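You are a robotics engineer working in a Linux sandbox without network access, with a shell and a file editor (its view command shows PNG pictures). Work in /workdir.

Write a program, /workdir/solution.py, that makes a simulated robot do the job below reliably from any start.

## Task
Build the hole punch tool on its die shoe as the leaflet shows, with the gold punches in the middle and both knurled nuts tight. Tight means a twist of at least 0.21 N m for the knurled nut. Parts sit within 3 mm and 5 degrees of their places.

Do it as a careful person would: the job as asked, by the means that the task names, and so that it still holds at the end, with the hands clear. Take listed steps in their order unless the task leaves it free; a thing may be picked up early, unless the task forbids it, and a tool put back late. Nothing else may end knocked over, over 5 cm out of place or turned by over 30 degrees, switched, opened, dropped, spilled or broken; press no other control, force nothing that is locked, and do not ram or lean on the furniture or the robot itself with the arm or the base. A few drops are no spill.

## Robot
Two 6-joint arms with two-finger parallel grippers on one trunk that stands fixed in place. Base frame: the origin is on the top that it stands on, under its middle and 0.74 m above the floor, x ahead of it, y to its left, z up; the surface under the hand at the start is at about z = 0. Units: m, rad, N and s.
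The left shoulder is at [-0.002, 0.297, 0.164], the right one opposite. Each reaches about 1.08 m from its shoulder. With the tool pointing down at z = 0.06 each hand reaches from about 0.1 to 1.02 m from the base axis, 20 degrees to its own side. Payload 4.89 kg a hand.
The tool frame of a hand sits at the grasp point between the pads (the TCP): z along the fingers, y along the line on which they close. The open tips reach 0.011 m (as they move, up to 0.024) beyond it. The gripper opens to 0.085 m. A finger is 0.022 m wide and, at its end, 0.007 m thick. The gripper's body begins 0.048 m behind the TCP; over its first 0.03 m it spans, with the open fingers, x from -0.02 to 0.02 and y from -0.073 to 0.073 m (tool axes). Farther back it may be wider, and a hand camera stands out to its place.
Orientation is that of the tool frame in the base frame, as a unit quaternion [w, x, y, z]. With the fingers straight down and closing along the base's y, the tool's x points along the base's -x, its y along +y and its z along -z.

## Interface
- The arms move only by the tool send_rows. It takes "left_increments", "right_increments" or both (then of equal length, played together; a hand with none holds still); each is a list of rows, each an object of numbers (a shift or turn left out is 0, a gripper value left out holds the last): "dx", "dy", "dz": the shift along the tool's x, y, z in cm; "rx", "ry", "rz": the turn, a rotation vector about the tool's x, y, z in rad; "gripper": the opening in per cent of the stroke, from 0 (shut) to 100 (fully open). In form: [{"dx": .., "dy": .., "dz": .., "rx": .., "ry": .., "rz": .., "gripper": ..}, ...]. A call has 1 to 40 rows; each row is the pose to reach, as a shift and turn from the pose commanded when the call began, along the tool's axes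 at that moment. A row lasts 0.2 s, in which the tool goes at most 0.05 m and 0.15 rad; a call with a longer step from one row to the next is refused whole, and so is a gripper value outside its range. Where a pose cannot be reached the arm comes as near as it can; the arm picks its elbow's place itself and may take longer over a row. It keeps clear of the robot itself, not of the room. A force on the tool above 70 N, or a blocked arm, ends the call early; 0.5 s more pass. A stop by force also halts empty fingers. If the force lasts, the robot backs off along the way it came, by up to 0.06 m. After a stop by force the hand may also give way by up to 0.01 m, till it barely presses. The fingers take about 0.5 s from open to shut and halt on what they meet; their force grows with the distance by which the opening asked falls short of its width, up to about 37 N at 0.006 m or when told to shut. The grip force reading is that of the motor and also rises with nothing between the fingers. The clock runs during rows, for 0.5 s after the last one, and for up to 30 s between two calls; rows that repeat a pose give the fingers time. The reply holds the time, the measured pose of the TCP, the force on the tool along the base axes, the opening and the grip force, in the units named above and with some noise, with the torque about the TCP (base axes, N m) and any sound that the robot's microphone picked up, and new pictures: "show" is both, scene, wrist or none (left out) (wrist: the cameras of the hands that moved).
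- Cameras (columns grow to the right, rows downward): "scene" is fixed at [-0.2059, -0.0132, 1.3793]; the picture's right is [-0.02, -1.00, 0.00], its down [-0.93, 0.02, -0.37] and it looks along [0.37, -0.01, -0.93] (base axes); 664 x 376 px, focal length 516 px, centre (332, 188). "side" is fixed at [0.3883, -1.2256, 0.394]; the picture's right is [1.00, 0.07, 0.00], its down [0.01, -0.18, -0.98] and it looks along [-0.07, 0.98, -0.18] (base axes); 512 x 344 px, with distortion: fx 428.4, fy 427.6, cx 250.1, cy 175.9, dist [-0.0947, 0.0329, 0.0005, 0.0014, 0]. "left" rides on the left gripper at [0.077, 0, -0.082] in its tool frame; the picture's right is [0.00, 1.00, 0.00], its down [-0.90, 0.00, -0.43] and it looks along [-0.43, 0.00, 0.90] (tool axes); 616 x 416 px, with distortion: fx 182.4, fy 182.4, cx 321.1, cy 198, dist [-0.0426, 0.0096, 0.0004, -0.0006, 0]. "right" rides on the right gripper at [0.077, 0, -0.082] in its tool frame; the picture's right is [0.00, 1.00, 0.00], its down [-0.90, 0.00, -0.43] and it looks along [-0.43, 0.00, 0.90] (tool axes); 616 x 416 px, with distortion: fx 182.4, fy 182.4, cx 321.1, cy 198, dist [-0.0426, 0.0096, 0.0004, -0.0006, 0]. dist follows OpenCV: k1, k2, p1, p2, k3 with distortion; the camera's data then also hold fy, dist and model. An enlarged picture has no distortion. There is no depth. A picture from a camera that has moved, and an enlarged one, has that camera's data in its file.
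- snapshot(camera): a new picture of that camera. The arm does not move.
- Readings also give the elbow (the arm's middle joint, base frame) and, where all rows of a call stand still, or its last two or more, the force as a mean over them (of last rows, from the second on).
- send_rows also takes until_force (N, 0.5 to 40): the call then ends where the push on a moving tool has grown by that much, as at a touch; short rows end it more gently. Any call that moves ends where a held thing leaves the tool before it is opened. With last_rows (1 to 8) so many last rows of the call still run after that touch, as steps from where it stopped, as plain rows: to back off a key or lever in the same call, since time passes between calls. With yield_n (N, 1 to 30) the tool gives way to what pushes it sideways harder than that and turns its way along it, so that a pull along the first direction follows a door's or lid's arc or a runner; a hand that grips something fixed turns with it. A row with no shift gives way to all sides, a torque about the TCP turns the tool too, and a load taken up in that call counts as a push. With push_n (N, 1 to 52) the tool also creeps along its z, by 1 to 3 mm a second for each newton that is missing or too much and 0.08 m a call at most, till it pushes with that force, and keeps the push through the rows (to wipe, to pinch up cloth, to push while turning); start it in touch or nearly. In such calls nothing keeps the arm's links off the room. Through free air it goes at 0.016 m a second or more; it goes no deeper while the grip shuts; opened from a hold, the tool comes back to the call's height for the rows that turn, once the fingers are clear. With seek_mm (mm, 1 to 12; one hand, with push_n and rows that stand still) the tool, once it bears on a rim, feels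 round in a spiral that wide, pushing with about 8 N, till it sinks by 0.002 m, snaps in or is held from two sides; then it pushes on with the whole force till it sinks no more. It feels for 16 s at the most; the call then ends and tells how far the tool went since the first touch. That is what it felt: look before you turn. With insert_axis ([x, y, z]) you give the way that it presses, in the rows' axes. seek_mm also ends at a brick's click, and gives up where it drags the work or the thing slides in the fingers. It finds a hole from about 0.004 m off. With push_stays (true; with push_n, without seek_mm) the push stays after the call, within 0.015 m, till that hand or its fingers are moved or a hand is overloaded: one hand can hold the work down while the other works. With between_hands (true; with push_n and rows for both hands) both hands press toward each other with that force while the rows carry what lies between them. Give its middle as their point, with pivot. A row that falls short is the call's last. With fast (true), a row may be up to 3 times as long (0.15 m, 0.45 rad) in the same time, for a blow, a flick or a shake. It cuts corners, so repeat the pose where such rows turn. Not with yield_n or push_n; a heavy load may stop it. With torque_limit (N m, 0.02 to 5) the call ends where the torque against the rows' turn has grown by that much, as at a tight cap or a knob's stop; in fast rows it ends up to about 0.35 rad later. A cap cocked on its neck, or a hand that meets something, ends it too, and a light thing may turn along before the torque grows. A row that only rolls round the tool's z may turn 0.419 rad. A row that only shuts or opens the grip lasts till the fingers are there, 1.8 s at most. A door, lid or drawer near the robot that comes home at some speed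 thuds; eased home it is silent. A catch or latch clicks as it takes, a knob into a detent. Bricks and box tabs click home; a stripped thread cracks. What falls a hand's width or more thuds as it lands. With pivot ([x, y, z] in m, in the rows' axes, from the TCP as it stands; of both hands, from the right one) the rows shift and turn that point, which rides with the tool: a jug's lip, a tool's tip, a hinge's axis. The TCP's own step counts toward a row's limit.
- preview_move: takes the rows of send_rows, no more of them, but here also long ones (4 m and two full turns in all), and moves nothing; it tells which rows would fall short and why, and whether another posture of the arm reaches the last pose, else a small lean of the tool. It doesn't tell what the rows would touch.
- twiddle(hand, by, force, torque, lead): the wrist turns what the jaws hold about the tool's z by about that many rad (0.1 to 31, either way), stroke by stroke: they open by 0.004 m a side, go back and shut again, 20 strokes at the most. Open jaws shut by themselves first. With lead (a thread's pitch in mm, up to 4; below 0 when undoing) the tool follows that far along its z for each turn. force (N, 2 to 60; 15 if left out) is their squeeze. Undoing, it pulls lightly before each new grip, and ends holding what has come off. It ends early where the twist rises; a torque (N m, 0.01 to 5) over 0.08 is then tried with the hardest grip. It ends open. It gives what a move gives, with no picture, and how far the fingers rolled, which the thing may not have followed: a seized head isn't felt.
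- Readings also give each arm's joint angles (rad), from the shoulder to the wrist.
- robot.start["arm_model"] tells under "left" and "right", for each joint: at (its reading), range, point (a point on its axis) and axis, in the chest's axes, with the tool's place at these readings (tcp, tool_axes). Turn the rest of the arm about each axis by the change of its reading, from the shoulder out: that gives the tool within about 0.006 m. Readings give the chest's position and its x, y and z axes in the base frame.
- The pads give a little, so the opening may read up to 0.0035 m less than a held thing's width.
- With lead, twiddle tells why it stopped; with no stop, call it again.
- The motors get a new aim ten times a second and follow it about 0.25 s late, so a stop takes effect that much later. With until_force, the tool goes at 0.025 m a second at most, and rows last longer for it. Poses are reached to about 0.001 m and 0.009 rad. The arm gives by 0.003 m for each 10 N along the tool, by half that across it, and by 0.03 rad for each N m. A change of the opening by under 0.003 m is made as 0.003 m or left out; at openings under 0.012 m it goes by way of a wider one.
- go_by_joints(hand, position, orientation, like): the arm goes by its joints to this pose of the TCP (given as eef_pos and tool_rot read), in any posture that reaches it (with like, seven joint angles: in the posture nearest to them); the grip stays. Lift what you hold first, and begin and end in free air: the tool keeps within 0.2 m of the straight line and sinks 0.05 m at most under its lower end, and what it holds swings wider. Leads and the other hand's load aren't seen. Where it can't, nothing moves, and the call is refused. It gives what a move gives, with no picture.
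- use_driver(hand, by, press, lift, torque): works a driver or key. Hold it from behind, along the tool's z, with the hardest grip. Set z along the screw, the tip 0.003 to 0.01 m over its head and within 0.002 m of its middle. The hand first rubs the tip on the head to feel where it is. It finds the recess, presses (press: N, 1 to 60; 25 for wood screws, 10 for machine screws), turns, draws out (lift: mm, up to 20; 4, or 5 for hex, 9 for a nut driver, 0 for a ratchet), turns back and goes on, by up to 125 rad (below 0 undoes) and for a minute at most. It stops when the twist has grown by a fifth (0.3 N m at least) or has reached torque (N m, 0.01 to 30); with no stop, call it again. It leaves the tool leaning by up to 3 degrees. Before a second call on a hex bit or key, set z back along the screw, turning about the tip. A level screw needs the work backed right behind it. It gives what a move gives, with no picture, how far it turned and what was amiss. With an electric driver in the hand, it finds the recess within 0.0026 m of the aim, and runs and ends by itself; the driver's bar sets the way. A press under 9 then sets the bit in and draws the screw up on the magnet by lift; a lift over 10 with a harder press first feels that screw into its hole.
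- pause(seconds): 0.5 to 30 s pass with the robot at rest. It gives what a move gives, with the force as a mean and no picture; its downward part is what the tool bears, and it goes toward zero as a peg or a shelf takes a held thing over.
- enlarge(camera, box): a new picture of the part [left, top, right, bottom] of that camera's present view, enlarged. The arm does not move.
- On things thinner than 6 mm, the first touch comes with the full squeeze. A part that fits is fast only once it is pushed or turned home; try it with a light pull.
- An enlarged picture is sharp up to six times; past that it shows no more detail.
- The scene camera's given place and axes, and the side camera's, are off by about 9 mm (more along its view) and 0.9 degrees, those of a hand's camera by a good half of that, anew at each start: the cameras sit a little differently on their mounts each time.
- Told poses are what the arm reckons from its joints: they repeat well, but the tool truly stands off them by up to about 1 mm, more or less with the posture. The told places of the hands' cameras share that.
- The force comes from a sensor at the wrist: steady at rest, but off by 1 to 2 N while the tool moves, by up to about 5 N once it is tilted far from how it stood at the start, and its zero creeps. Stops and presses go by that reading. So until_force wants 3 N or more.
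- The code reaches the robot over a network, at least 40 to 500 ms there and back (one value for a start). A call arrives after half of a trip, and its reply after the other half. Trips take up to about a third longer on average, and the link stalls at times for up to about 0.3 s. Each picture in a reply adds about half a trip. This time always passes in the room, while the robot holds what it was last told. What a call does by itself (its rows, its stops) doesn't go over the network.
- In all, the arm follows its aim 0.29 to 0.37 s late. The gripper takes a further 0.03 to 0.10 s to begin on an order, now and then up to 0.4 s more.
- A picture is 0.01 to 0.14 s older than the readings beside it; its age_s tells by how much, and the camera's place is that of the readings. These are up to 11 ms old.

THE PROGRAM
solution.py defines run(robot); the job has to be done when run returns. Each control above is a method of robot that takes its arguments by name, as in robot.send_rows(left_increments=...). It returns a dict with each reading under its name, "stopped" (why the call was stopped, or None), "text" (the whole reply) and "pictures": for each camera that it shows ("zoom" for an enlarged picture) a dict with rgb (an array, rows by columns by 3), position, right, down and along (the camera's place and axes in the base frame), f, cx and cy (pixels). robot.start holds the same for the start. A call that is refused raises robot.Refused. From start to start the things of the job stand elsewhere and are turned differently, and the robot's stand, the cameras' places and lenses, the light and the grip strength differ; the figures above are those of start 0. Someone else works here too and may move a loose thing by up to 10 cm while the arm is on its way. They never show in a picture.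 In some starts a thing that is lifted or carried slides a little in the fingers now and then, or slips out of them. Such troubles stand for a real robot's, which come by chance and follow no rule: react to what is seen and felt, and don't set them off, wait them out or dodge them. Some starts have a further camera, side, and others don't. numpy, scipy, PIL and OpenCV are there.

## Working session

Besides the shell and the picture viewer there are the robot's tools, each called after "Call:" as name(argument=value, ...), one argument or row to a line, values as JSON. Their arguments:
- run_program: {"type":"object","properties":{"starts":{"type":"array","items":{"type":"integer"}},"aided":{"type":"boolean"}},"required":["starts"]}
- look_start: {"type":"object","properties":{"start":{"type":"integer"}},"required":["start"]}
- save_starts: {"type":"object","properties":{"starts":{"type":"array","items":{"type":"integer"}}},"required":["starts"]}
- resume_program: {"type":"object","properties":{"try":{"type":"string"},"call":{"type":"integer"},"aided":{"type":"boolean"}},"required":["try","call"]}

Start 0 reads:
clock: 0.0
left_eef_pos: [0.471, 0.0623, 0.3881]
left_tool_rot: [0.001, 0.0, 1.0, 0.0]
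left_contact_force: [0.0, 0.0, 0.0]
left_ft_torque: [0.0, 0.0, 0.0]
left_width: 0.0851
left_grip_force: 0.1
left_joint angles: [0.468, 0.089, 0.0, 1.372, 1.464, 1.571, 0.468]
left_elbow: [0.0913, 0.397, 0.5871]
right_eef_pos: [0.5265, -0.3107, 0.3862]
right_tool_rot: [0.001, 0.001, 1.0, 0.0]
right_contact_force: [0.0, 0.0, 0.0]
right_ft_torque: [0.0, 0.0, 0.0]
right_width: 0.0851
right_grip_force: 0.1
right_joint angles: [-0.052, -0.072, 0.0, 1.538, 1.47, 1.571, -0.052]
right_elbow: [0.0299, -0.411, 0.5882]
chest position: [0.0, -0.0, 0.164]
chest axes: [[1.0, -0.0002, 0.0], [0.0002, 1.0, 0.0], [0.0, 0.0, 1.0]]
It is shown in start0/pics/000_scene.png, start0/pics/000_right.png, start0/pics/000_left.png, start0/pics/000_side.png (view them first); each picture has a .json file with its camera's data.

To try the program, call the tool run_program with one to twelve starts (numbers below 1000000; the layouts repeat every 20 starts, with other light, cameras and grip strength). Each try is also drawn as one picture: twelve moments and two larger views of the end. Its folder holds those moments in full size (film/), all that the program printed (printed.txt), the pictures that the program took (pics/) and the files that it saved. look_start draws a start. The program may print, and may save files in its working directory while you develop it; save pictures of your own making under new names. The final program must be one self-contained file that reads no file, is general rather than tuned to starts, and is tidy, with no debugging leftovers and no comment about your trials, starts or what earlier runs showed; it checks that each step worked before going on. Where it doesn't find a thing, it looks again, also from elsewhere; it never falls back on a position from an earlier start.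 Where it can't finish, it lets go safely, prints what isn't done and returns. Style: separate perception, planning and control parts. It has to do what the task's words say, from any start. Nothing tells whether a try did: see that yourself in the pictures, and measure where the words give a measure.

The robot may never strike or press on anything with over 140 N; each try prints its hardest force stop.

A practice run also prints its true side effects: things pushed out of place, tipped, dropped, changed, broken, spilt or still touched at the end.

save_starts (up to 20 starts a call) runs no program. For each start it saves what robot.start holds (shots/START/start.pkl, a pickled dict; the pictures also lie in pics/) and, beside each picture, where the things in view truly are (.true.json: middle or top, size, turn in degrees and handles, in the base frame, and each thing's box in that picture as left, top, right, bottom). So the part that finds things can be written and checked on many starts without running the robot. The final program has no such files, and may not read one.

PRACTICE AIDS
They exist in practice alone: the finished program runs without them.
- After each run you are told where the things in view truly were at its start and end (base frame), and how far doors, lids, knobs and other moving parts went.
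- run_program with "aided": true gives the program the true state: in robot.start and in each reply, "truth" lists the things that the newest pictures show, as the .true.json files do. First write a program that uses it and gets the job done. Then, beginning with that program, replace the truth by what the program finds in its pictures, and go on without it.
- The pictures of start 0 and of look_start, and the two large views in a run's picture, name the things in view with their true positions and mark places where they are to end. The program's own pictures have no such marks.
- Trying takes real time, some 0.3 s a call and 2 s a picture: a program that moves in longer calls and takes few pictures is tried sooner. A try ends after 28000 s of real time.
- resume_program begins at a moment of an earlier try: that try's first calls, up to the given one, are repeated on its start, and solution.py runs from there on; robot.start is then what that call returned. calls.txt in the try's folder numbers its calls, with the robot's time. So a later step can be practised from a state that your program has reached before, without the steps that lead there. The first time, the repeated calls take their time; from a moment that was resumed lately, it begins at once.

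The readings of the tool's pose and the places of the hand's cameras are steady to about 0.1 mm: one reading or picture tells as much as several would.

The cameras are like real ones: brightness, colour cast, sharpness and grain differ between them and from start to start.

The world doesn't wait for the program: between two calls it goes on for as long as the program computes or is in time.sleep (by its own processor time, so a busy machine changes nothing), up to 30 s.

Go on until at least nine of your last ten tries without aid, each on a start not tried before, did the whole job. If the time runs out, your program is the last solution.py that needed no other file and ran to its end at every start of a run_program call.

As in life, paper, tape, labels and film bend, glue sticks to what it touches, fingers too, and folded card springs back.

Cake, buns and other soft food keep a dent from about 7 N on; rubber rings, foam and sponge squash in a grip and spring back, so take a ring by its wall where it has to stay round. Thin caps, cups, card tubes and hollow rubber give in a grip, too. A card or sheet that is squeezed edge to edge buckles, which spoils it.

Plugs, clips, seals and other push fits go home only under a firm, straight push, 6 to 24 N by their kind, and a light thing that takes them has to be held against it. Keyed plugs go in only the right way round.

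```bash
cd /workdir; ls -laR . | head -60; cat start0/pics/*.json; nproc; free -g; python3 -c "import cv2, scipy, numpy; print(cv2.__version__, scipy.__version__, numpy.__version__)"
```

```text
.:
total 16
drwxr-xr-x  4 agent agent 4096 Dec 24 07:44 .
drwxr-xr-x 22 root  root  4096 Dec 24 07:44 ..
drwxr-xr-x  2 agent agent 4096 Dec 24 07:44 pics
drwxr-xr-x  3 agent agent 4096 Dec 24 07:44 start0

./pics:
total 8
drwxr-xr-x 2 agent agent 4096 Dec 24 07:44 .
drwxr-xr-x 4 agent agent 4096 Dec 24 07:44 ..

./start0:
total 12
drwxr-xr-x 3 agent agent 4096 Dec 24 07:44 .
drwxr-xr-x 4 agent agent 4096 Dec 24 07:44 ..
drwxr-xr-x 2 agent agent 4096 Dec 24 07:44 pics

./start0/pics:
total 1360
drwxr-xr-x 2 agent agent   4096 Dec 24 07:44 .
drwxr-xr-x 3 agent agent   4096 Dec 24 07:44 ..
-rw-r--r-- 1 agent agent    273 Jan  1  1970 000_left.json
-rw-r--r-- 1 agent agent 395019 Jan  1  1970 000_left.png
-rw-r--r-- 1 agent agent    276 Jan  1  1970 000_right.json
-rw-r--r-- 1 agent agent 347725 Jan  1  1970 000_right.png
-rw-r--r-- 1 agent agent    200 Jan  1  1970 000_scene.json
-rw-r--r-- 1 agent agent 386563 Jan  1  1970 000_scene.png
-rw-r--r-- 1 agent agent    273 Jan  1  1970 000_side.json
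-rw-r--r-- 1 agent agent 231036 Jan  1  1970 000_side.png
{"position": [0.3964, 0.0629, 0.4693], "right": [0.0019, 1.0, -0.0], "down": [0.9013, -0.0018, 0.4332], "along": [0.4331, -0.0009, -0.9013], "f": 182.4, "cx": 321.1, "cy": 198.0, "fy": 182.4, "dist": [-0.0426, 0.0096, 0.0004, -0.0006, 0], "model": "radial", "age_s": 0.047}{"position": [0.4499, -0.3107, 0.4676], "right": [0.0028, 1.0, 0.0002], "down": [0.9015, -0.0026, 0.4328], "along": [0.4328, -0.0011, -0.9015], "f": 182.4, "cx": 321.1, "cy": 198.0, "fy": 182.4, "dist": [-0.0426, 0.0096, 0.0004, -0.0006, 0], "model": "radial", "age_s": 0.039}{"position": [-0.2059, -0.0132, 1.3793], "right": [-0.0169, -0.9999, 0.0], "down": [-0.9293, 0.0157, -0.369], "along": [0.3689, -0.0062, -0.9294], "f": 516.5, "cx": 332.0, "cy": 188.0, "age_s": 0.049}{"position": [0.3883, -1.2256, 0.394], "right": [0.9978, 0.0661, 0.0], "down": [0.0122, -0.184, -0.9829], "along": [-0.065, 0.9807, -0.1844], "f": 428.4, "cx": 250.1, "cy": 175.9, "fy": 427.6, "dist": [-0.0947, 0.0329, 0.0005, 0.0014, 0], "model": "radial", "age_s": 0.038}2
               total        used        free      shared  buff/cache   available
Mem:               3           0           3           0           0           3
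Swap:              0           0           0
4.12.0 1.16.1 2.3.5
```

View /workdir/start0/pics/000_scene.png

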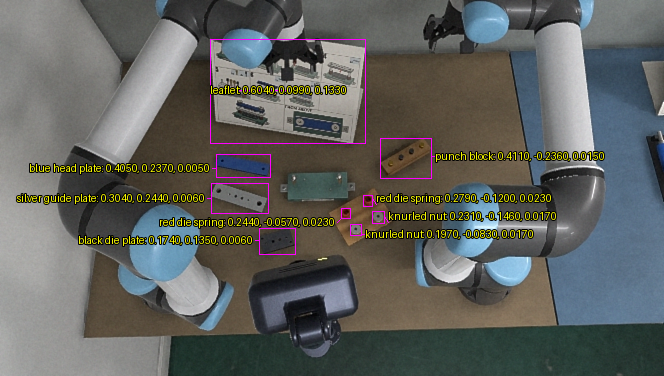

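View /workdir/start0/pics/000_right.png

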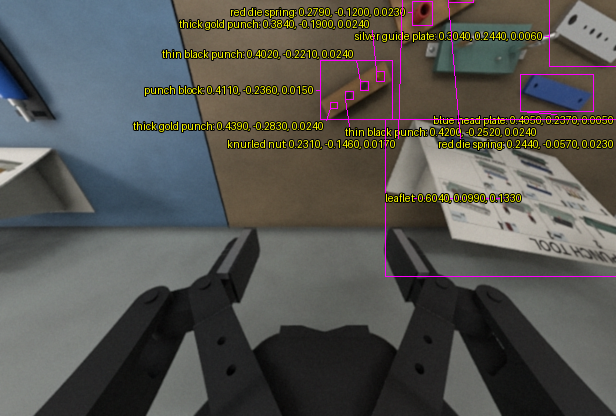

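View /workdir/start0/pics/000_left.png

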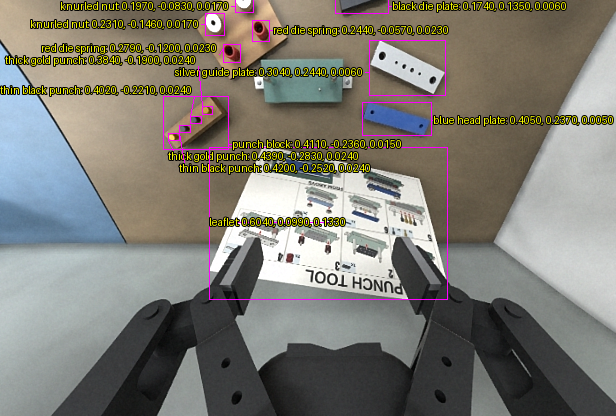

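View /workdir/start0/pics/000_side.png

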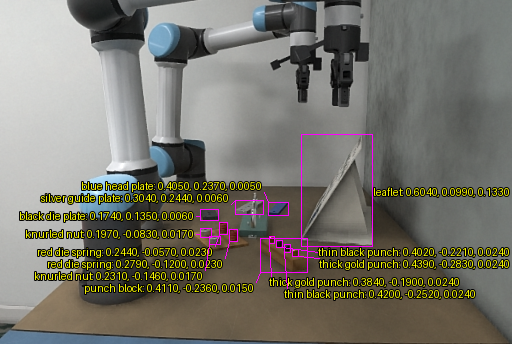

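Call:
save_starts(
  starts=[0,1,2,3,4,5,6,7,8,9,10,11,12,13,14,15,16,17,18,19],
)

```text
shots/0: start.pkl, pics/000_scene.true.json, pics/000_right.true.json, pics/000_left.true.json, pics/000_side.true.json
shots/1: start.pkl, pics/000_scene.true.json, pics/000_right.true.json, pics/000_left.true.json, pics/000_side.true.json
shots/2: start.pkl, pics/000_scene.true.json, pics/000_right.true.json, pics/000_left.true.json, pics/000_side.true.json
shots/3: start.pkl, pics/000_scene.true.json, pics/000_right.true.json, pics/000_left.true.json, pics/000_side.true.json
shots/4: start.pkl, pics/000_scene.true.json, pics/000_right.true.json, pics/000_left.true.json, pics/000_side.true.json
shots/5: start.pkl, pics/000_scene.true.json, pics/000_right.true.json, pics/000_left.true.json, pics/000_side.true.json
shots/6: start.pkl, pics/000_scene.true.json, pics/000_right.true.json, pics/000_left.true.json, pics/000_side.true.json
shots/7: start.pkl, pics/000_scene.true.json, pics/000_right.true.json, pics/000_left.true.json, pics/000_side.true.json
shots/8: start.pkl, pics/000_scene.true.json, pics/000_right.true.json, pics/000_left.true.json, pics/000_side.true.json
shots/9: start.pkl, pics/000_scene.true.json, pics/000_right.true.json, pics/000_left.true.json, pics/000_side.true.json
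shots/10: start.pkl, pics/000_scene.true.json, pics/000_right.true.json, pics/000_left.true.json, pics/000_side.true.json
shots/11: start.pkl, pics/000_scene.true.json, pics/000_right.true.json, pics/000_left.true.json, pics/000_side.true.json
shots/12: start.pkl, pics/000_scene.true.json, pics/000_right.true.json, pics/000_left.true.json, pics/000_side.true.json
shots/13: start.pkl, pics/000_scene.true.json, pics/000_right.true.json, pics/000_left.true.json, pics/000_side.true.json
shots/14: start.pkl, pics/000_scene.true.json, pics/000_right.true.json, pics/000_left.true.json, pics/000_side.true.json
shots/15: start.pkl, pics/000_scene.true.json, pics/000_right.true.json, pics/000_left.true.json, pics/000_side.true.json
shots/16: start.pkl, pics/000_scene.true.json, pics/000_right.true.json, pics/000_left.true.json, pics/000_side.true.json
shots/17: start.pkl, pics/000_scene.true.json, pics/000_right.true.json, pics/000_left.true.json, pics/000_side.true.json
shots/18: start.pkl, pics/000_scene.true.json, pics/000_right.true.json, pics/000_left.true.json, pics/000_side.true.json
shots/19: start.pkl, pics/000_scene.true.json, pics/000_right.true.json, pics/000_left.true.json, pics/000_side.true.json
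```

```bash
cd /workdir; cat > solution.py <<'EOF'
import numpy as np, pickle
def run(robot):
    print({k:v for k,v in robot.start.items() if k!='pictures'})
    print(dir(robot))
    r=robot.enlarge(camera='scene', box=[205,35,370,145])
    print(r['text'])
    print({k:(v if k!='rgb' else v.shape) for k,v in r['pictures']['zoom'].items()})
    r=robot.enlarge(camera='scene', box=[270,155,370,215])
    r=robot.enlarge(camera='left', box=[205,140,450,305])
    r=robot.enlarge(camera='left', box=[240,40,370,125])
    r=robot.enlarge(camera='side', box=[190,190,320,280])
EOF
```

```text
(no output)
```

Call:
run_program(
  starts=[0],
  aided=true,
)

```text
start 0: the program ran to its end; ended at 1 s after 5 calls; force stops 0; side effects: none; picture: runs/002_start0/film.png
truly, at the start (base frame, m): black die plate middle [0.174, 0.135, 0.006], turned -75.0 degrees; silver guide plate middle [0.304, 0.244, 0.006], turned -110.0 degrees; blue head plate middle [0.405, 0.237, 0.005], turned -104.0 degrees; thin black punch middle [0.402, -0.221, 0.024], turned -60.0 degrees; thick gold punch middle [0.439, -0.283, 0.024], turned -60.0 degrees; thick gold punch middle [0.384, -0.19, 0.024], turned -60.0 degrees; thin black punch middle [0.42, -0.252, 0.024], turned -60.0 degrees; red die spring middle [0.244, -0.057, 0.023], turned -61.0 degrees; red die spring middle [0.279, -0.12, 0.023], turned -61.0 degrees; knurled nut middle [0.197, -0.083, 0.017], turned -61.0 degrees; knurled nut middle [0.231, -0.146, 0.017], turned -61.0 degrees; leaflet middle [0.604, 0.099, 0.133], turned -102.0 degrees; punch block middle [0.411, -0.236, 0.015], turned -60.0 degrees
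truly, at the end (base frame, m): black die plate middle [0.174, 0.135, 0.006], turned -75.0 degrees; silver guide plate middle [0.304, 0.244, 0.006], turned -110.0 degrees; blue head plate middle [0.405, 0.237, 0.005], turned -104.0 degrees; thin black punch middle [0.402, -0.221, 0.024], turned -60.0 degrees; thick gold punch middle [0.439, -0.283, 0.024], turned -60.0 degrees; thick gold punch middle [0.384, -0.19, 0.024], turned -60.0 degrees; thin black punch middle [0.42, -0.252, 0.024], turned -60.0 degrees; red die spring middle [0.244, -0.057, 0.023], turned -61.0 degrees; red die spring middle [0.279, -0.12, 0.023], turned -61.0 degrees; knurled nut middle [0.197, -0.083, 0.017], turned -61.0 degrees; knurled nut middle [0.231, -0.146, 0.017], turned -61.0 degrees; leaflet middle [0.604, 0.099, 0.133], turned -102.0 degrees; punch block middle [0.411, -0.236, 0.015], turned -60.0 degrees
, 0.265], 'yaw': -102.0, 'tilt': 0, 'foot_top_z': [0.0, 0.265]}, {'name': 'punch block', 'centre': [0.411, -0.236, 0.015], 'size': [0.15, 0.04, 0.03], 'yaw': -60.0, 'tilt': 0, 'foot_top_z': [0.0, 0.03]}], 'arm_model': {'left': {'at': [0.4674, 0.08936, 0.0, 1.37253, 1.46363, 1.5708, 0.46705], 'range': [[-2.96706, 2.96706], [-1.65806, 1.95477], [0.0, 0.0], [0.03491, 2.86234], [-1.15192, 4.76475], [-2.96706, 2.96706], [-3.05433, 3.05433]], 'point': [[0.06, 0.42, 0.0], [-0.0022, 0.2968, 0.0], [-0.0022, 0.2968, 0.0], [0.0907, 0.3967, 0.4233], [0.4386, 0.2211, 0.4659], [0.3813, 0.1077, 0.4659], [0.4707, 0.0625, 0.3661]], 'axis': [[0.0, 0.0, -1.0], [0.4506, 0.8927, 0.0], [0.0, 0.0, 0.0], [0.4506, 0.8927, 0.0], [-0.4506, -0.8927, 0.0], [0.8927, -0.4506, 0.0017], [-0.0015, 0.0008, 1.0]], 'slides': [False, False, False, False, False, False, False], 'tcp': [0.471, 0.0624, 0.2241], 'tool_axes':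 [[-1.0, 0.0005, -0.0015], [0.0005, 1.0, -0.0008], [0.0015, -0.0008, -1.0]]}, 'right': {'at': [-0.05306, -0.07069, 0.0, 1.53851, 1.46869, 1.57132, -0.05166], 'range': [[-2.96706, 2.96706], [-1.65806, 1.95477], [0.0, 0.0], [0.03491, 2.86234], [-1.15192, 4.76475], [-2.96706, 2.96706], [-3.05433, 3.05433]], 'point': [[0.06, -0.42, 0.0], [0.0673, -0.2822, 0.0], [0.0673, -0.2822, 0.0], [0.0304, -0.4114, 0.424], [0.4198, -0.4321, 0.4643], [0.4265, -0.3053, 0.4643], [0.5264, -0.3106, 0.3644]], 'axis': [[0.0, 0.0, 1.0], [0.053, 0.9986, 0.0], [0.0, 0.0, 0.0], [0.053, 0.9986, 0.0], [-0.053, -0.9986, 0.0], [-0.9986, 0.053, -0.0009], [0.0009, -0.0005, -1.0]], 'slides': [False, False, False, False, False, False, False], 'tcp': [0.5266, -0.3107, 0.2223], 'tool_axes': [[-1.0, 0.0014, -0.0009], [0.0014, 1.0, -0.0005], [0.0009, -0.0005, -1.0]]}}}
['Refused', '__class__', '__delattr__', '__dict__', '__dir__', '__doc__', '__eq__', '__firstlineno__', '__format__', '__ge__', '__getattr__', '__getattribute__', '__getstate__', '__gt__', '__hash__', '__init__', '__init_subclass__', '__le__', '__lt__', '__module__', '__ne__', '__new__', '__reduce__', '__reduce_ex__', '__repr__', '__setattr__', '__sizeof__', '__static_attributes__', '__str__', '__subclasshook__', '__weakref__', '_answer', '_n', 'start']
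3.42 times; it has an f, cx and cy of its own
{'position': array([-0.2059, -0.0132,  1.3793]), 'right': array([-0.0169, -0.9999,  0.    ]), 'down': array([-0.9293,  0.0157, -0.369 ]), 'along': array([ 0.3689, -0.0062, -0.9294]), 'f': 1765.6, 'cx': 484.1, 'cy': 523.0, 'age_s': 0.036, 'rgb': (376, 664, 3)}
```

```bash
cd /workdir; ls -R runs | head -50; cat runs/002_start0/printed.txt | head -c 7000; echo; cat runs/002_start0/calls.txt; cat shots/0/pics/000_left.true.json
```

```text
runs:
002_start0

runs/002_start0:
calls.txt
film
film.png
pics
printed.txt
solution.py

runs/002_start0/film:
00_0s.png
01_0s.png
02_0s.png
03_0s.png
04_0s.png
05_0s.png
06_1s.png
07_1s.png
08_1s.png
09_1s.png
10_1s.png
11_1s.png

runs/002_start0/pics:
000_left.json
000_left.png
000_right.json
000_right.png
000_scene.json
000_scene.png
000_side.json
000_side.png
001_zoom.json
001_zoom.png
002_zoom.json
002_zoom.png
003_zoom.json
003_zoom.png
004_zoom.json
004_zoom.png
005_zoom.json
005_zoom.png
{'stopped': None, 'text': 'clock: 0.0\nleft_eef_pos: [0.471, 0.0623, 0.3881]\nleft_tool_rot: [0.001, 0.0, 1.0, 0.0]\nleft_contact_force: [0.0, 0.0, 0.0]\nleft_ft_torque: [0.0, 0.0, 0.0]\nleft_width: 0.0851\nleft_grip_force: 0.1\nleft_joint angles: [0.468, 0.089, 0.0, 1.372, 1.464, 1.571, 0.468]\nleft_elbow: [0.0913, 0.397, 0.5871]\nright_eef_pos: [0.5265, -0.3107, 0.3862]\nright_tool_rot: [0.001, 0.001, 1.0, 0.0]\nright_contact_force: [0.0, 0.0, 0.0]\nright_ft_torque: [0.0, 0.0, 0.0]\nright_width: 0.0851\nright_grip_force: 0.1\nright_joint angles: [-0.052, -0.072, 0.0, 1.538, 1.47, 1.571, -0.052]\nright_elbow: [0.0299, -0.411, 0.5882]\nchest position: [0.0, -0.0, 0.164]\nchest axes: [[1.0, -0.0002, 0.0], [0.0002, 1.0, 0.0], [0.0, 0.0, 1.0]]', 'clock': 0.0, 'left_eef_pos': [0.471, 0.0623, 0.3881], 'left_tool_rot':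 [0.001, 0.0, 1.0, 0.0], 'left_contact_force': [0.0, 0.0, 0.0], 'left_ft_torque': [0.0, 0.0, 0.0], 'left_width': 0.0851, 'left_grip_force': 0.1, 'left_joint angles': [0.468, 0.089, 0.0, 1.372, 1.464, 1.571, 0.468], 'left_elbow': [0.0913, 0.397, 0.5871], 'right_eef_pos': [0.5265, -0.3107, 0.3862], 'right_tool_rot': [0.001, 0.001, 1.0, 0.0], 'right_contact_force': [0.0, 0.0, 0.0], 'right_ft_torque': [0.0, 0.0, 0.0], 'right_width': 0.0851, 'right_grip_force': 0.1, 'right_joint angles': [-0.052, -0.072, 0.0, 1.538, 1.47, 1.571, -0.052], 'right_elbow': [0.0299, -0.411, 0.5882], 'chest position': [0.0, -0.0, 0.164], 'chest axes': [[1.0, -0.0002, 0.0], [0.0002, 1.0, 0.0], [0.0, 0.0, 1.0]], 'truth': [{'name': 'black die plate', 'centre': [0.174, 0.135, 0.006], 'size': [0.088, 0.05, 0.012], 'yaw': -75.0, 'tilt': 0, 'foot_top_z': [0.0, 0.012]}, {'name': 'silver guide plate', 'centre': [0.304, 0.244, 0.006], 'size': [0.156, 0.044, 0.012], 'yaw': -110.0, 'tilt': 0, 'foot_top_z': [0.0, 0.012]}, {'name': 'blue head plate', 'centre': [0.405, 0.237, 0.005], 'size': [0.156, 0.036, 0.01], 'yaw': -104.0, 'tilt': 0, 'foot_top_z': [0.0, 0.01]}, {'name': 'thin black punch', 'centre': [0.402, -0.221, 0.024], 'size': [0.014, 0.014, 0.04], 'yaw': -60.0, 'tilt': 0, 'foot_top_z': [0.004, 0.044]}, {'name': 'thick gold punch', 'centre': [0.439, -0.283, 0.024], 'size': [0.014, 0.014, 0.04], 'yaw': -60.0, 'tilt': 0, 'foot_top_z': [0.004, 0.044]}, {'name': 'thick gold punch', 'centre': [0.384, -0.19, 0.024], 'size': [0.014, 0.014, 0.04], 'yaw': -60.0, 'tilt': 0, 'foot_top_z': [0.004, 0.044]}, {'name': 'thin black punch', 'centre': [0.42, -0.252, 0.024], 'size': [0.014, 0.014, 0.04], 'yaw': -60.0, 'tilt': 0, 'foot_top_z': [0.004, 0.044]}, {'name': 'red die spring', 'centre': [0.244, -0.057, 0.023], 'size':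 [0.024, 0.024, 0.03], 'yaw': -61.0, 'tilt': 0, 'foot_top_z': [0.008, 0.038]}, {'name': 'red die spring', 'centre': [0.279, -0.12, 0.023], 'size': [0.024, 0.024, 0.03], 'yaw': -61.0, 'tilt': 0, 'foot_top_z': [0.008, 0.038]}, {'name': 'knurled nut', 'centre': [0.197, -0.083, 0.017], 'size': [0.03, 0.03, 0.017], 'yaw': -61.0, 'tilt': 0, 'foot_top_z': [0.008, 0.025]}, {'name': 'knurled nut', 'centre': [0.231, -0.146, 0.017], 'size': [0.03, 0.03, 0.017], 'yaw': -61.0, 'tilt': 0, 'foot_top_z': [0.008, 0.025]}, {'name': 'leaflet', 'centre': [0.604, 0.099, 0.133], 'size': [0.42, 0.193, 0.265], 'yaw': -102.0, 'tilt': 0, 'foot_top_z': [0.0, 0.265]}, {'name': 'punch block', 'centre': [0.411, -0.236, 0.015], 'size': [0.15, 0.04, 0.03], 'yaw': -60.0, 'tilt': 0, 'foot_top_z': [0.0, 0.03]}], 'arm_model': {'left': {'at': [0.4674, 0.08936, 0.0, 1.37253, 1.46363, 1.5708, 0.46705], 'range': [[-2.96706, 2.96706], [-1.65806, 1.95477], [0.0, 0.0], [0.03491, 2.86234], [-1.15192, 4.76475], [-2.96706, 2.96706], [-3.05433, 3.05433]], 'point': [[0.06, 0.42, 0.0], [-0.0022, 0.2968, 0.0], [-0.0022, 0.2968, 0.0], [0.0907, 0.3967, 0.4233], [0.4386, 0.2211, 0.4659], [0.3813, 0.1077, 0.4659], [0.4707, 0.0625, 0.3661]], 'axis': [[0.0, 0.0, -1.0], [0.4506, 0.8927, 0.0], [0.0, 0.0, 0.0], [0.4506, 0.8927, 0.0], [-0.4506, -0.8927, 0.0], [0.8927, -0.4506, 0.0017], [-0.0015, 0.0008, 1.0]], 'slides': [False, False, False, False, False, False, False], 'tcp': [0.471, 0.0624, 0.2241], 'tool_axes': [[-1.0, 0.0005, -0.0015], [0.0005, 1.0, -0.0008], [0.0015, -0.0008, -1.0]]}, 'right': {'at': [-0.05306, -0.07069, 0.0, 1.53851, 1.46869, 1.57132, -0.05166], 'range': [[-2.96706, 2.96706], [-1.65806, 1.95477], [0.0, 0.0], [0.03491, 2.86234], [-1.15192, 4.76475], [-2.96706, 2.96706], [-3.05433, 3.05433]], 'point': [[0.06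, -0.42, 0.0], [0.0673, -0.2822, 0.0], [0.0673, -0.2822, 0.0], [0.0304, -0.4114, 0.424], [0.4198, -0.4321, 0.4643], [0.4265, -0.3053, 0.4643], [0.5264, -0.3106, 0.3644]], 'axis': [[0.0, 0.0, 1.0], [0.053, 0.9986, 0.0], [0.0, 0.0, 0.0], [0.053, 0.9986, 0.0], [-0.053, -0.9986, 0.0], [-0.9986, 0.053, -0.0009], [0.0009, -0.0005, -1.0]], 'slides': [False, False, False, False, False, False, False], 'tcp': [0.5266, -0.3107, 0.2223], 'tool_axes': [[-1.0, 0.0014, -0.0009], [0.0014, 1.0, -0.0005], [0.0009, -0.0005, -1.0]]}}}
['Refused', '__class__', '__delattr__', '__dict__', '__dir__', '__doc__', '__eq__', '__firstlineno__', '__format__', '__ge__', '__getattr__', '__getattribute__', '__getstate__', '__gt__', '__hash__', '__init__', '__init_subclass__', '__le__', '__lt__', '__module__', '__ne__', '__new__', '__reduce__', '__reduce_ex__', '__repr__', '__setattr__', '__sizeof__', '__static_attributes__', '__str__', '__subclasshook__', '__weakref__', '_answer', '_n', 'start']
3.42 times; it has an f, cx and cy of its own
{'position': array([-0.2059, -0.0132,  1.3793]), 'right': array([-0.0169, -0.9999,  0.    ]), 'down': array([-0.9293,  0.0157, -0.369 ]), 'along': array([ 0.3689, -0.0062, -0.9294]), 'f': 1765.6, 'cx': 484.1, 'cy': 523.0, 'age_s': 0.036, 'rgb': (376, 664, 3)}

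1 0.1 s enlarge
2 0.4 s enlarge
3 0.7 s enlarge
4 1.0 s enlarge
5 1.2 s enlarge
{"time_s": 0.0, "things": [{"name": "black die plate", "centre": [0.174, 0.135, 0.006], "size": [0.088, 0.05, 0.012], "yaw": -75.0, "tilt": 0, "foot_top_z": [0.0, 0.012], "box": [335, -22, 388, 13]}, {"name": "silver guide plate", "centre": [0.304, 0.244, 0.006], "size": [0.156, 0.044, 0.012], "yaw": -110.0, "tilt": 0, "foot_top_z": [0.0, 0.012], "box": [369, 40, 445, 95]}, {"name": "blue head plate", "centre": [0.405, 0.237, 0.005], "size": [0.156, 0.036, 0.01], "yaw": -104.0, "tilt": 0, "foot_top_z": [0.0, 0.01], "box": [362, 102, 431, 135]}, {"name": "thin black punch", "centre": [0.402, -0.221, 0.024], "size": [0.014, 0.014, 0.04], "yaw": -60.0, "tilt": 0, "foot_top_z": [0.004, 0.044], "box": [190, 116, 201, 123]}, {"name": "thick gold punch", "centre": [0.439, -0.283, 0.024], "size": [0.014, 0.014, 0.04], "yaw": -60.0, "tilt": 0, "foot_top_z": [0.004, 0.044], "box": [168, 133, 179, 140]}, {"name": "thick gold punch", "centre": [0.384, -0.19, 0.024], "size": [0.014, 0.014, 0.04], "yaw": -60.0, "tilt": 0, "foot_top_z": [0.004, 0.044], "box": [202, 106, 212, 114]}, {"name": "thin black punch", "centre": [0.42, -0.252, 0.024], "size": [0.014, 0.014, 0.04], "yaw": -60.0, "tilt": 0, "foot_top_z": [0.004, 0.044], "box": [179, 125, 190, 132]}, {"name": "red die spring", "centre": [0.244, -0.057, 0.023], "size": [0.024, 0.024, 0.03], "yaw": -61.0, "tilt": 0, "foot_top_z": [0.008, 0.038], "box": [252, 20, 269, 41]}, {"name": "red die spring", "centre": [0.279, -0.12, 0.023], "size": [0.024, 0.024, 0.03], "yaw": -61.0, "tilt": 0, "foot_top_z": [0.008, 0.038], "box": [223, 44, 240, 62]}, {"name": "knurled nut", "centre": [0.197, -0.083, 0.017], "size": [0.03, 0.03, 0.017], "yaw": -61.0, "tilt": 0, "foot_top_z":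 [0.008, 0.025], "box": [235, -13, 253, 12]}, {"name": "knurled nut", "centre": [0.231, -0.146, 0.017], "size": [0.03, 0.03, 0.017], "yaw": -61.0, "tilt": 0, "foot_top_z": [0.008, 0.025], "box": [205, 13, 224, 35]}, {"name": "leaflet", "centre": [0.604, 0.099, 0.133], "size": [0.42, 0.193, 0.265], "yaw": -102.0, "tilt": 0, "foot_top_z": [0.0, 0.265], "box": [209, 147, 447, 299]}, {"name": "punch block", "centre": [0.411, -0.236, 0.015], "size": [0.15, 0.04, 0.03], "yaw": -60.0, "tilt": 0, "foot_top_z": [0.0, 0.03], "box": [163, 96, 228, 149]}]}
```

View /workdir/runs/002_start0/pics/001_zoom.png

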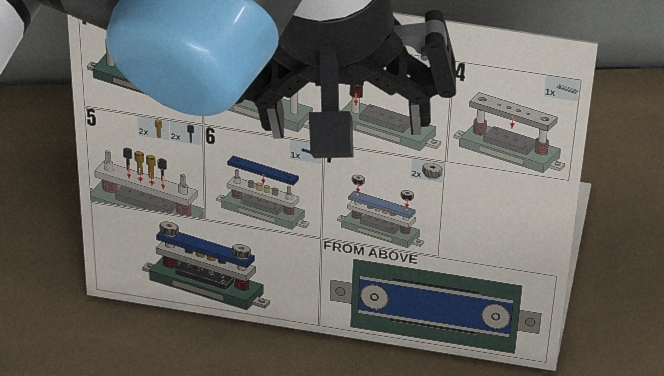

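View /workdir/runs/002_start0/pics/002_zoom.png

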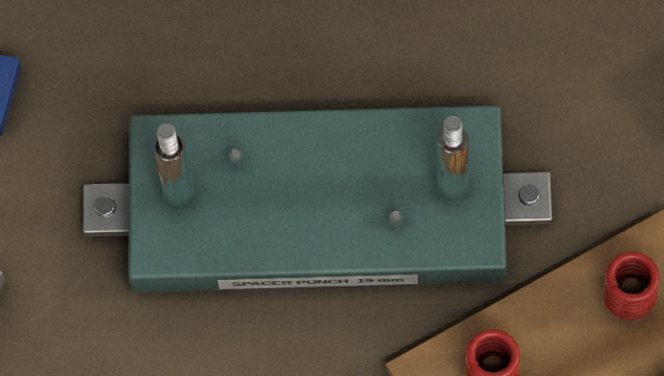

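View /workdir/runs/002_start0/pics/003_zoom.png

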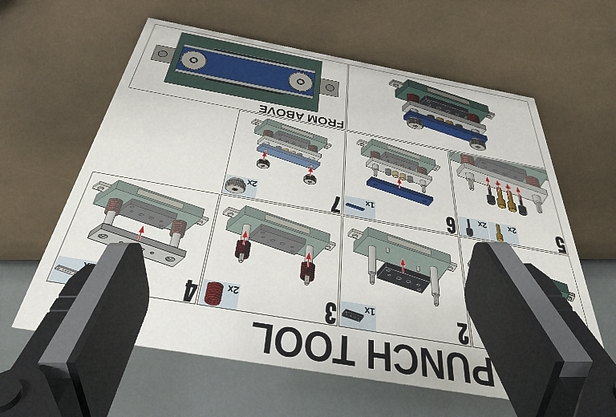

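View /workdir/runs/002_start0/pics/004_zoom.png

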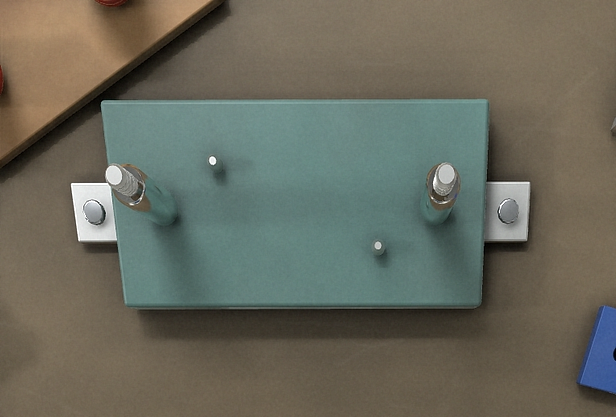

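View /workdir/runs/002_start0/pics/005_zoom.png

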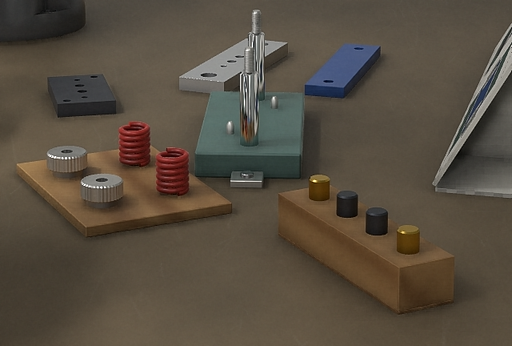

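View /workdir/runs/002_start0/film.png

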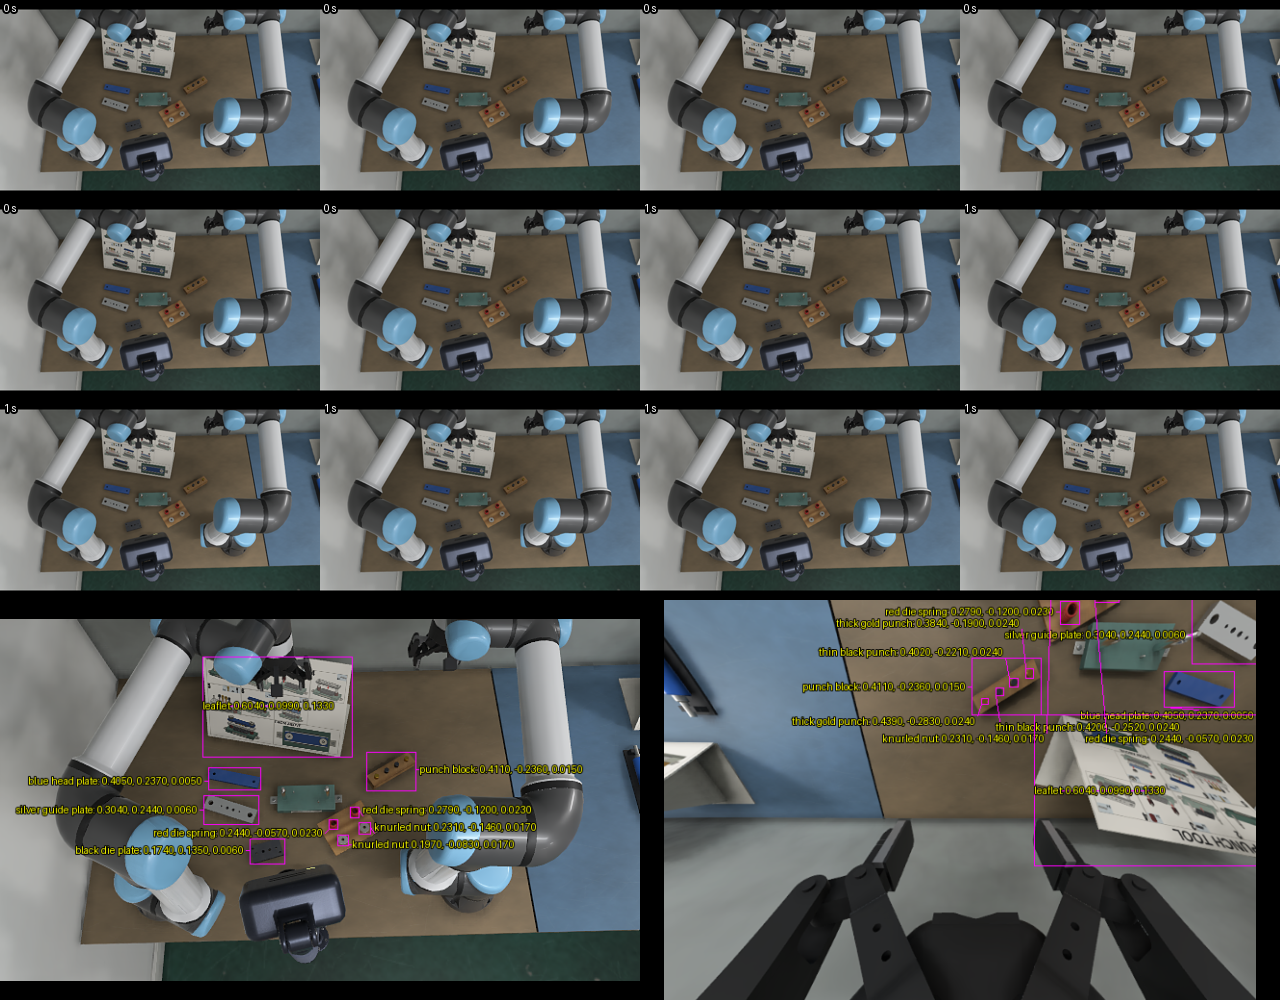

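```bash
cd /workdir; cat > lay.py <<'EOF'
import pickle, json, numpy as np, cv2, glob
ims=[]
for s in range(20):
    st=pickle.load(open(f'shots/{s}/start.pkl','rb'))
    T={}
    for f in glob.glob(f'shots/{s}/pics/*.true.json'):
        for t in json.load(open(f))['things']:
            T[(t['name'],tuple(t['centre']))]=t
    print('start',s,list(st['pictures']), st['left_eef_pos'],st['right_eef_pos'], st['chest position'])
    for k in sorted(T): 
        t=T[k]; print('   ',t['name'],t['centre'],t['size'],t['yaw'])
    im=st['pictures']['scene']['rgb'][:,:,::-1].copy()
    cv2.putText(im,str(s),(5,25),0,1,(0,255,255),2)
    ims.append(im)
for j in range(0,20,6):
    g=ims[j:j+6]
    while len(g)<6: g.append(np.zeros_like(ims[0]))
    g=[cv2.resize(a,(664,376)) for a in g]
    cv2.imwrite(f'pics/lay{j}.png',np.vstack([np.hstack(g[i:i+2]) for i in (0,2,4)]))
EOF
python3 lay.py > lay.txt; grep -v -e punch\ \\[ -e spring -e nut lay.txt | cut -c1-140
```

```text
start 0 ['scene', 'right', 'left', 'side'] [0.471, 0.0623, 0.3881] [0.5265, -0.3107, 0.3862] [0.0, -0.0, 0.164]
    black die plate [0.174, 0.135, 0.006] [0.088, 0.05, 0.012] -75.0
    blue head plate [0.405, 0.237, 0.005] [0.156, 0.036, 0.01] -104.0
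    leaflet [0.604, 0.099, 0.133] [0.42, 0.193, 0.265] -102.0
    punch block [0.411, -0.236, 0.015] [0.15, 0.04, 0.03] -60.0
    silver guide plate [0.304, 0.244, 0.006] [0.156, 0.044, 0.012] -110.0
start 1 ['scene', 'right', 'left', 'side'] [0.5571, 0.0643, 0.314] [0.6478, -0.4528, 0.3011] [0.0001, -0.0001, 0.164]
    black die plate [0.215, 0.185, 0.006] [0.088, 0.05, 0.012] -106.0
    blue head plate [0.486, 0.267, 0.005] [0.156, 0.036, 0.01] -82.0
    leaflet [0.586, -0.111, 0.133] [0.42, 0.193, 0.265] -91.0
    punch block [0.367, -0.183, 0.015] [0.15, 0.04, 0.03] -89.0
    silver guide plate [0.32, 0.259, 0.006] [0.156, 0.044, 0.012] -99.0
start 2 ['scene', 'right', 'left', 'side'] [0.5466, 0.126, 0.3616] [0.5323, -0.3391, 0.2965] [0.0001, 0.0003, 0.1639]
    black die plate [0.22, 0.132, 0.006] [0.088, 0.05, 0.012] -83.0
    blue head plate [0.419, 0.209, 0.005] [0.156, 0.036, 0.01] -103.0
    leaflet [0.594, 0.091, 0.133] [0.42, 0.193, 0.265] -93.0
    punch block [0.468, -0.221, 0.015] [0.15, 0.04, 0.03] -56.0
    silver guide plate [0.309, 0.267, 0.006] [0.156, 0.044, 0.012] -85.0
start 3 ['scene', 'right', 'left', 'side'] [0.5367, 0.1651, 0.3707] [0.5093, -0.2351, 0.3027] [-0.0002, -0.0001, 0.1641]
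    black die plate [0.188, 0.223, 0.006] [0.088, 0.05, 0.012] -89.0
    blue head plate [0.402, 0.228, 0.005] [0.156, 0.036, 0.01] -88.0
    leaflet [0.591, -0.051, 0.133] [0.42, 0.193, 0.265] -85.0
    parts board [0.226, -0.13, 0.011] [0.15, 0.11, 0.021] -56.0
    punch block [0.385, -0.163, 0.015] [0.15, 0.04, 0.03] -97.0
    silver guide plate [0.33, 0.258, 0.006] [0.156, 0.044, 0.012] -82.0
start 4 ['scene', 'right', 'left', 'side'] [0.5479, 0.1185, 0.2867] [0.6226, -0.4732, 0.3316] [-0.0001, -0.0002, 0.1641]
    black die plate [0.199, 0.26, 0.006] [0.088, 0.05, 0.012] -112.0
    blue head plate [0.415, 0.193, 0.005] [0.156, 0.036, 0.01] -72.0
    leaflet [0.602, -0.064, 0.133] [0.42, 0.193, 0.265] -95.0
    silver guide plate [0.282, 0.281, 0.006] [0.156, 0.044, 0.012] -90.0
start 5 ['scene', 'right', 'left', 'side'] [0.5402, 0.1517, 0.3599] [0.5503, -0.252, 0.2782] [0.0, 0.0, 0.1639]
    black die plate [0.215, 0.218, 0.006] [0.088, 0.05, 0.012] -70.0
    blue head plate [0.406, 0.301, 0.005] [0.156, 0.036, 0.01] -66.0
    leaflet [0.572, -0.029, 0.133] [0.42, 0.193, 0.265] -84.0
    punch block [0.311, -0.196, 0.015] [0.15, 0.04, 0.03] -86.0
    silver guide plate [0.3, 0.28, 0.006] [0.156, 0.044, 0.012] -83.0
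start 6 ['scene', 'right', 'left', 'side'] [0.5762, 0.1702, 0.2864] [0.6207, -0.5161, 0.2807] [-0.0001, 0.0, 0.164]
    black die plate [0.145, 0.15, 0.006] [0.088, 0.05, 0.012] -70.0
    blue head plate [0.471, 0.269, 0.005] [0.156, 0.036, 0.01] -83.0
    leaflet [0.576, -0.076, 0.133] [0.42, 0.193, 0.265] -87.0
    silver guide plate [0.304, 0.248, 0.006] [0.156, 0.044, 0.012] -75.0
start 7 ['scene', 'right', 'left', 'side'] [0.5442, 0.1373, 0.3485] [0.6205, -0.4472, 0.3398] [-0.0001, 0.0, 0.164]
    black die plate [0.22, 0.234, 0.006] [0.088, 0.05, 0.012] -98.0
    blue head plate [0.453, 0.28, 0.005] [0.156, 0.036, 0.01] -102.0
    leaflet [0.617, 0.04, 0.133] [0.42, 0.193, 0.265] -94.0
    punch block [0.406, -0.248, 0.015] [0.15, 0.04, 0.03] -71.0
    silver guide plate [0.321, 0.26, 0.006] [0.156, 0.044, 0.012] -112.0
start 8 ['scene', 'right', 'left', 'side'] [0.4662, 0.0889, 0.3624] [0.5413, -0.3466, 0.3242] [-0.0001, 0.0001, 0.164]
    black die plate [0.223, 0.171, 0.006] [0.088, 0.05, 0.012] -118.0
    blue head plate [0.4, 0.21, 0.005] [0.156, 0.036, 0.01] -87.0
    leaflet [0.608, 0.148, 0.133] [0.42, 0.193, 0.265] -107.0
    punch block [0.404, -0.214, 0.015] [0.15, 0.04, 0.03] -115.0
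    silver guide plate [0.332, 0.239, 0.006] [0.156, 0.044, 0.012] -85.0
start 9 ['scene', 'right', 'left', 'side'] [0.6137, 0.1463, 0.2878] [0.583, -0.4084, 0.3838] [-0.0001, 0.0, 0.164]
    black die plate [0.153, 0.186, 0.006] [0.088, 0.05, 0.012] -108.0
    blue head plate [0.445, 0.264, 0.005] [0.156, 0.036, 0.01] -91.0
    leaflet [0.611, 0.105, 0.133] [0.42, 0.193, 0.265] -89.0
    silver guide plate [0.319, 0.229, 0.006] [0.156, 0.044, 0.012] -61.0
start 10 ['scene', 'right', 'left', 'side'] [0.5315, 0.1796, 0.3677] [0.6194, -0.3894, 0.3017] [0.0001, 0.0, 0.1638]
    black die plate [0.177, 0.264, 0.006] [0.088, 0.05, 0.012] -116.0
    blue head plate [0.405, 0.243, 0.005] [0.156, 0.036, 0.01] -83.0
    leaflet [0.594, 0.108, 0.133] [0.42, 0.193, 0.265] -99.0
    punch block [0.454, -0.219, 0.015] [0.15, 0.04, 0.03] -126.0
    silver guide plate [0.307, 0.29, 0.006] [0.156, 0.044, 0.012] -86.0
start 11 ['scene', 'right', 'left', 'side'] [0.5541, 0.0867, 0.3409] [0.4951, -0.2639, 0.32] [-0.0, -0.0, 0.164]
    black die plate [0.26, 0.205, 0.006] [0.088, 0.05, 0.012] -75.0
    blue head plate [0.431, 0.225, 0.005] [0.156, 0.036, 0.01] -91.0
    leaflet [0.582, 0.065, 0.133] [0.42, 0.193, 0.265] -85.0
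    parts board [0.229, -0.139, 0.011] [0.15, 0.11, 0.021] -70.0
    punch block [0.373, -0.19, 0.015] [0.15, 0.04, 0.03] -65.0
    silver guide plate [0.348, 0.247, 0.006] [0.156, 0.044, 0.012] -95.0
start 12 ['scene', 'right', 'left', 'side'] [0.5374, 0.1585, 0.3689] [0.5078, -0.2388, 0.359] [0.0, -0.0001, 0.1638]
    black die plate [0.234, 0.162, 0.006] [0.088, 0.05, 0.012] -68.0
    blue head plate [0.435, 0.257, 0.005] [0.156, 0.036, 0.01] -78.0
    leaflet [0.607, -0.073, 0.133] [0.42, 0.193, 0.265] -85.0
    punch block [0.393, -0.122, 0.015] [0.15, 0.04, 0.03] -117.0
    silver guide plate [0.336, 0.245, 0.006] [0.156, 0.044, 0.012] -78.0
start 13 ['scene', 'right', 'left', 'side'] [0.4658, 0.0907, 0.377] [0.4777, -0.2931, 0.3315] [0.0001, 0.0, 0.1637]
    black die plate [0.151, 0.194, 0.006] [0.088, 0.05, 0.012] -90.0
    blue head plate [0.435, 0.251, 0.005] [0.156, 0.036, 0.01] -95.0
    leaflet [0.624, -0.059, 0.133] [0.42, 0.193, 0.265] -81.0
    punch block [0.322, -0.221, 0.015] [0.15, 0.04, 0.03] -71.0
    silver guide plate [0.317, 0.229, 0.006] [0.156, 0.044, 0.012] -106.0
start 14 ['scene', 'right', 'left', 'side'] [0.5578, 0.0602, 0.3393] [0.4679, -0.3089, 0.3807] [-0.0, -0.0001, 0.164]
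    black die plate [0.203, 0.184, 0.006] [0.088, 0.05, 0.012] -77.0
    blue head plate [0.396, 0.297, 0.005] [0.156, 0.036, 0.01] -88.0
    leaflet [0.56, 0.019, 0.133] [0.42, 0.193, 0.265] -87.0
    punch block [0.38, -0.262, 0.015] [0.15, 0.04, 0.03] -79.0
    silver guide plate [0.303, 0.234, 0.006] [0.156, 0.044, 0.012] -72.0
start 15 ['scene', 'right', 'left', 'side'] [0.55, 0.1133, 0.3238] [0.6012, -0.469, 0.2965] [-0.0, -0.0001, 0.1641]
    black die plate [0.246, 0.13, 0.006] [0.088, 0.05, 0.012] -118.0
    blue head plate [0.419, 0.196, 0.005] [0.156, 0.036, 0.01] -92.0
    leaflet [0.586, -0.046, 0.133] [0.42, 0.193, 0.265] -98.0
    punch block [0.393, -0.17, 0.015] [0.15, 0.04, 0.03] -66.0
    silver guide plate [0.32, 0.281, 0.006] [0.156, 0.044, 0.012] -111.0
start 16 ['scene', 'right', 'left', 'side'] [0.555, 0.0815, 0.3469] [0.4908, -0.3799, 0.3182] [-0.0001, -0.0001, 0.1641]
    black die plate [0.15, 0.176, 0.006] [0.088, 0.05, 0.012] -76.0
    blue head plate [0.514, 0.24, 0.005] [0.156, 0.036, 0.01] -102.0
    leaflet [0.613, -0.091, 0.133] [0.42, 0.193, 0.265] -76.0
    punch block [0.341, -0.214, 0.015] [0.15, 0.04, 0.03] -115.0
    silver guide plate [0.338, 0.289, 0.006] [0.156, 0.044, 0.012] -82.0
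start 17 ['scene', 'right', 'left', 'side'] [0.5582, 0.057, 0.3755] [0.4412, -0.3468, 0.3513] [-0.0001, -0.0, 0.164]
    black die plate [0.204, 0.232, 0.006] [0.088, 0.05, 0.012] -115.0
    blue head plate [0.442, 0.231, 0.005] [0.156, 0.036, 0.01] -90.0
    leaflet [0.594, 0.0, 0.133] [0.42, 0.193, 0.265] -88.0
    parts board [0.248, -0.225, 0.011] [0.15, 0.11, 0.021] -81.0
    punch block [0.429, -0.209, 0.015] [0.15, 0.04, 0.03] -105.0
    silver guide plate [0.292, 0.288, 0.006] [0.156, 0.044, 0.012] -93.0
start 18 ['scene', 'right', 'left', 'side'] [0.4674, 0.0844, 0.3709] [0.636, -0.4862, 0.3061] [0.0002, -0.0001, 0.1638]
    black die plate [0.25, 0.293, 0.006] [0.088, 0.05, 0.012] -94.0
    blue head plate [0.345, 0.22, 0.005] [0.156, 0.036, 0.01] -101.0
    leaflet [0.626, 0.055, 0.133] [0.42, 0.193, 0.265] -79.0
    punch block [0.427, -0.217, 0.015] [0.15, 0.04, 0.03] -103.0
    silver guide plate [0.201, 0.126, 0.006] [0.156, 0.044, 0.012] -112.0
start 19 ['scene', 'right', 'left', 'side'] [0.5475, 0.1223, 0.343] [0.4872, -0.3963, 0.3317] [-0.0, -0.0, 0.164]
    black die plate [0.181, 0.159, 0.006] [0.088, 0.05, 0.012] -59.0
    blue head plate [0.452, 0.144, 0.005] [0.156, 0.036, 0.01] -117.0
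    leaflet [0.625, 0.102, 0.133] [0.42, 0.193, 0.265] -89.0
    parts board [0.28, -0.199, 0.011] [0.15, 0.11, 0.021] -119.0
    punch block [0.47, -0.233, 0.015] [0.15, 0.04, 0.03] -89.0
    silver guide plate [0.304, 0.303, 0.006] [0.156, 0.044, 0.012] -116.0
```

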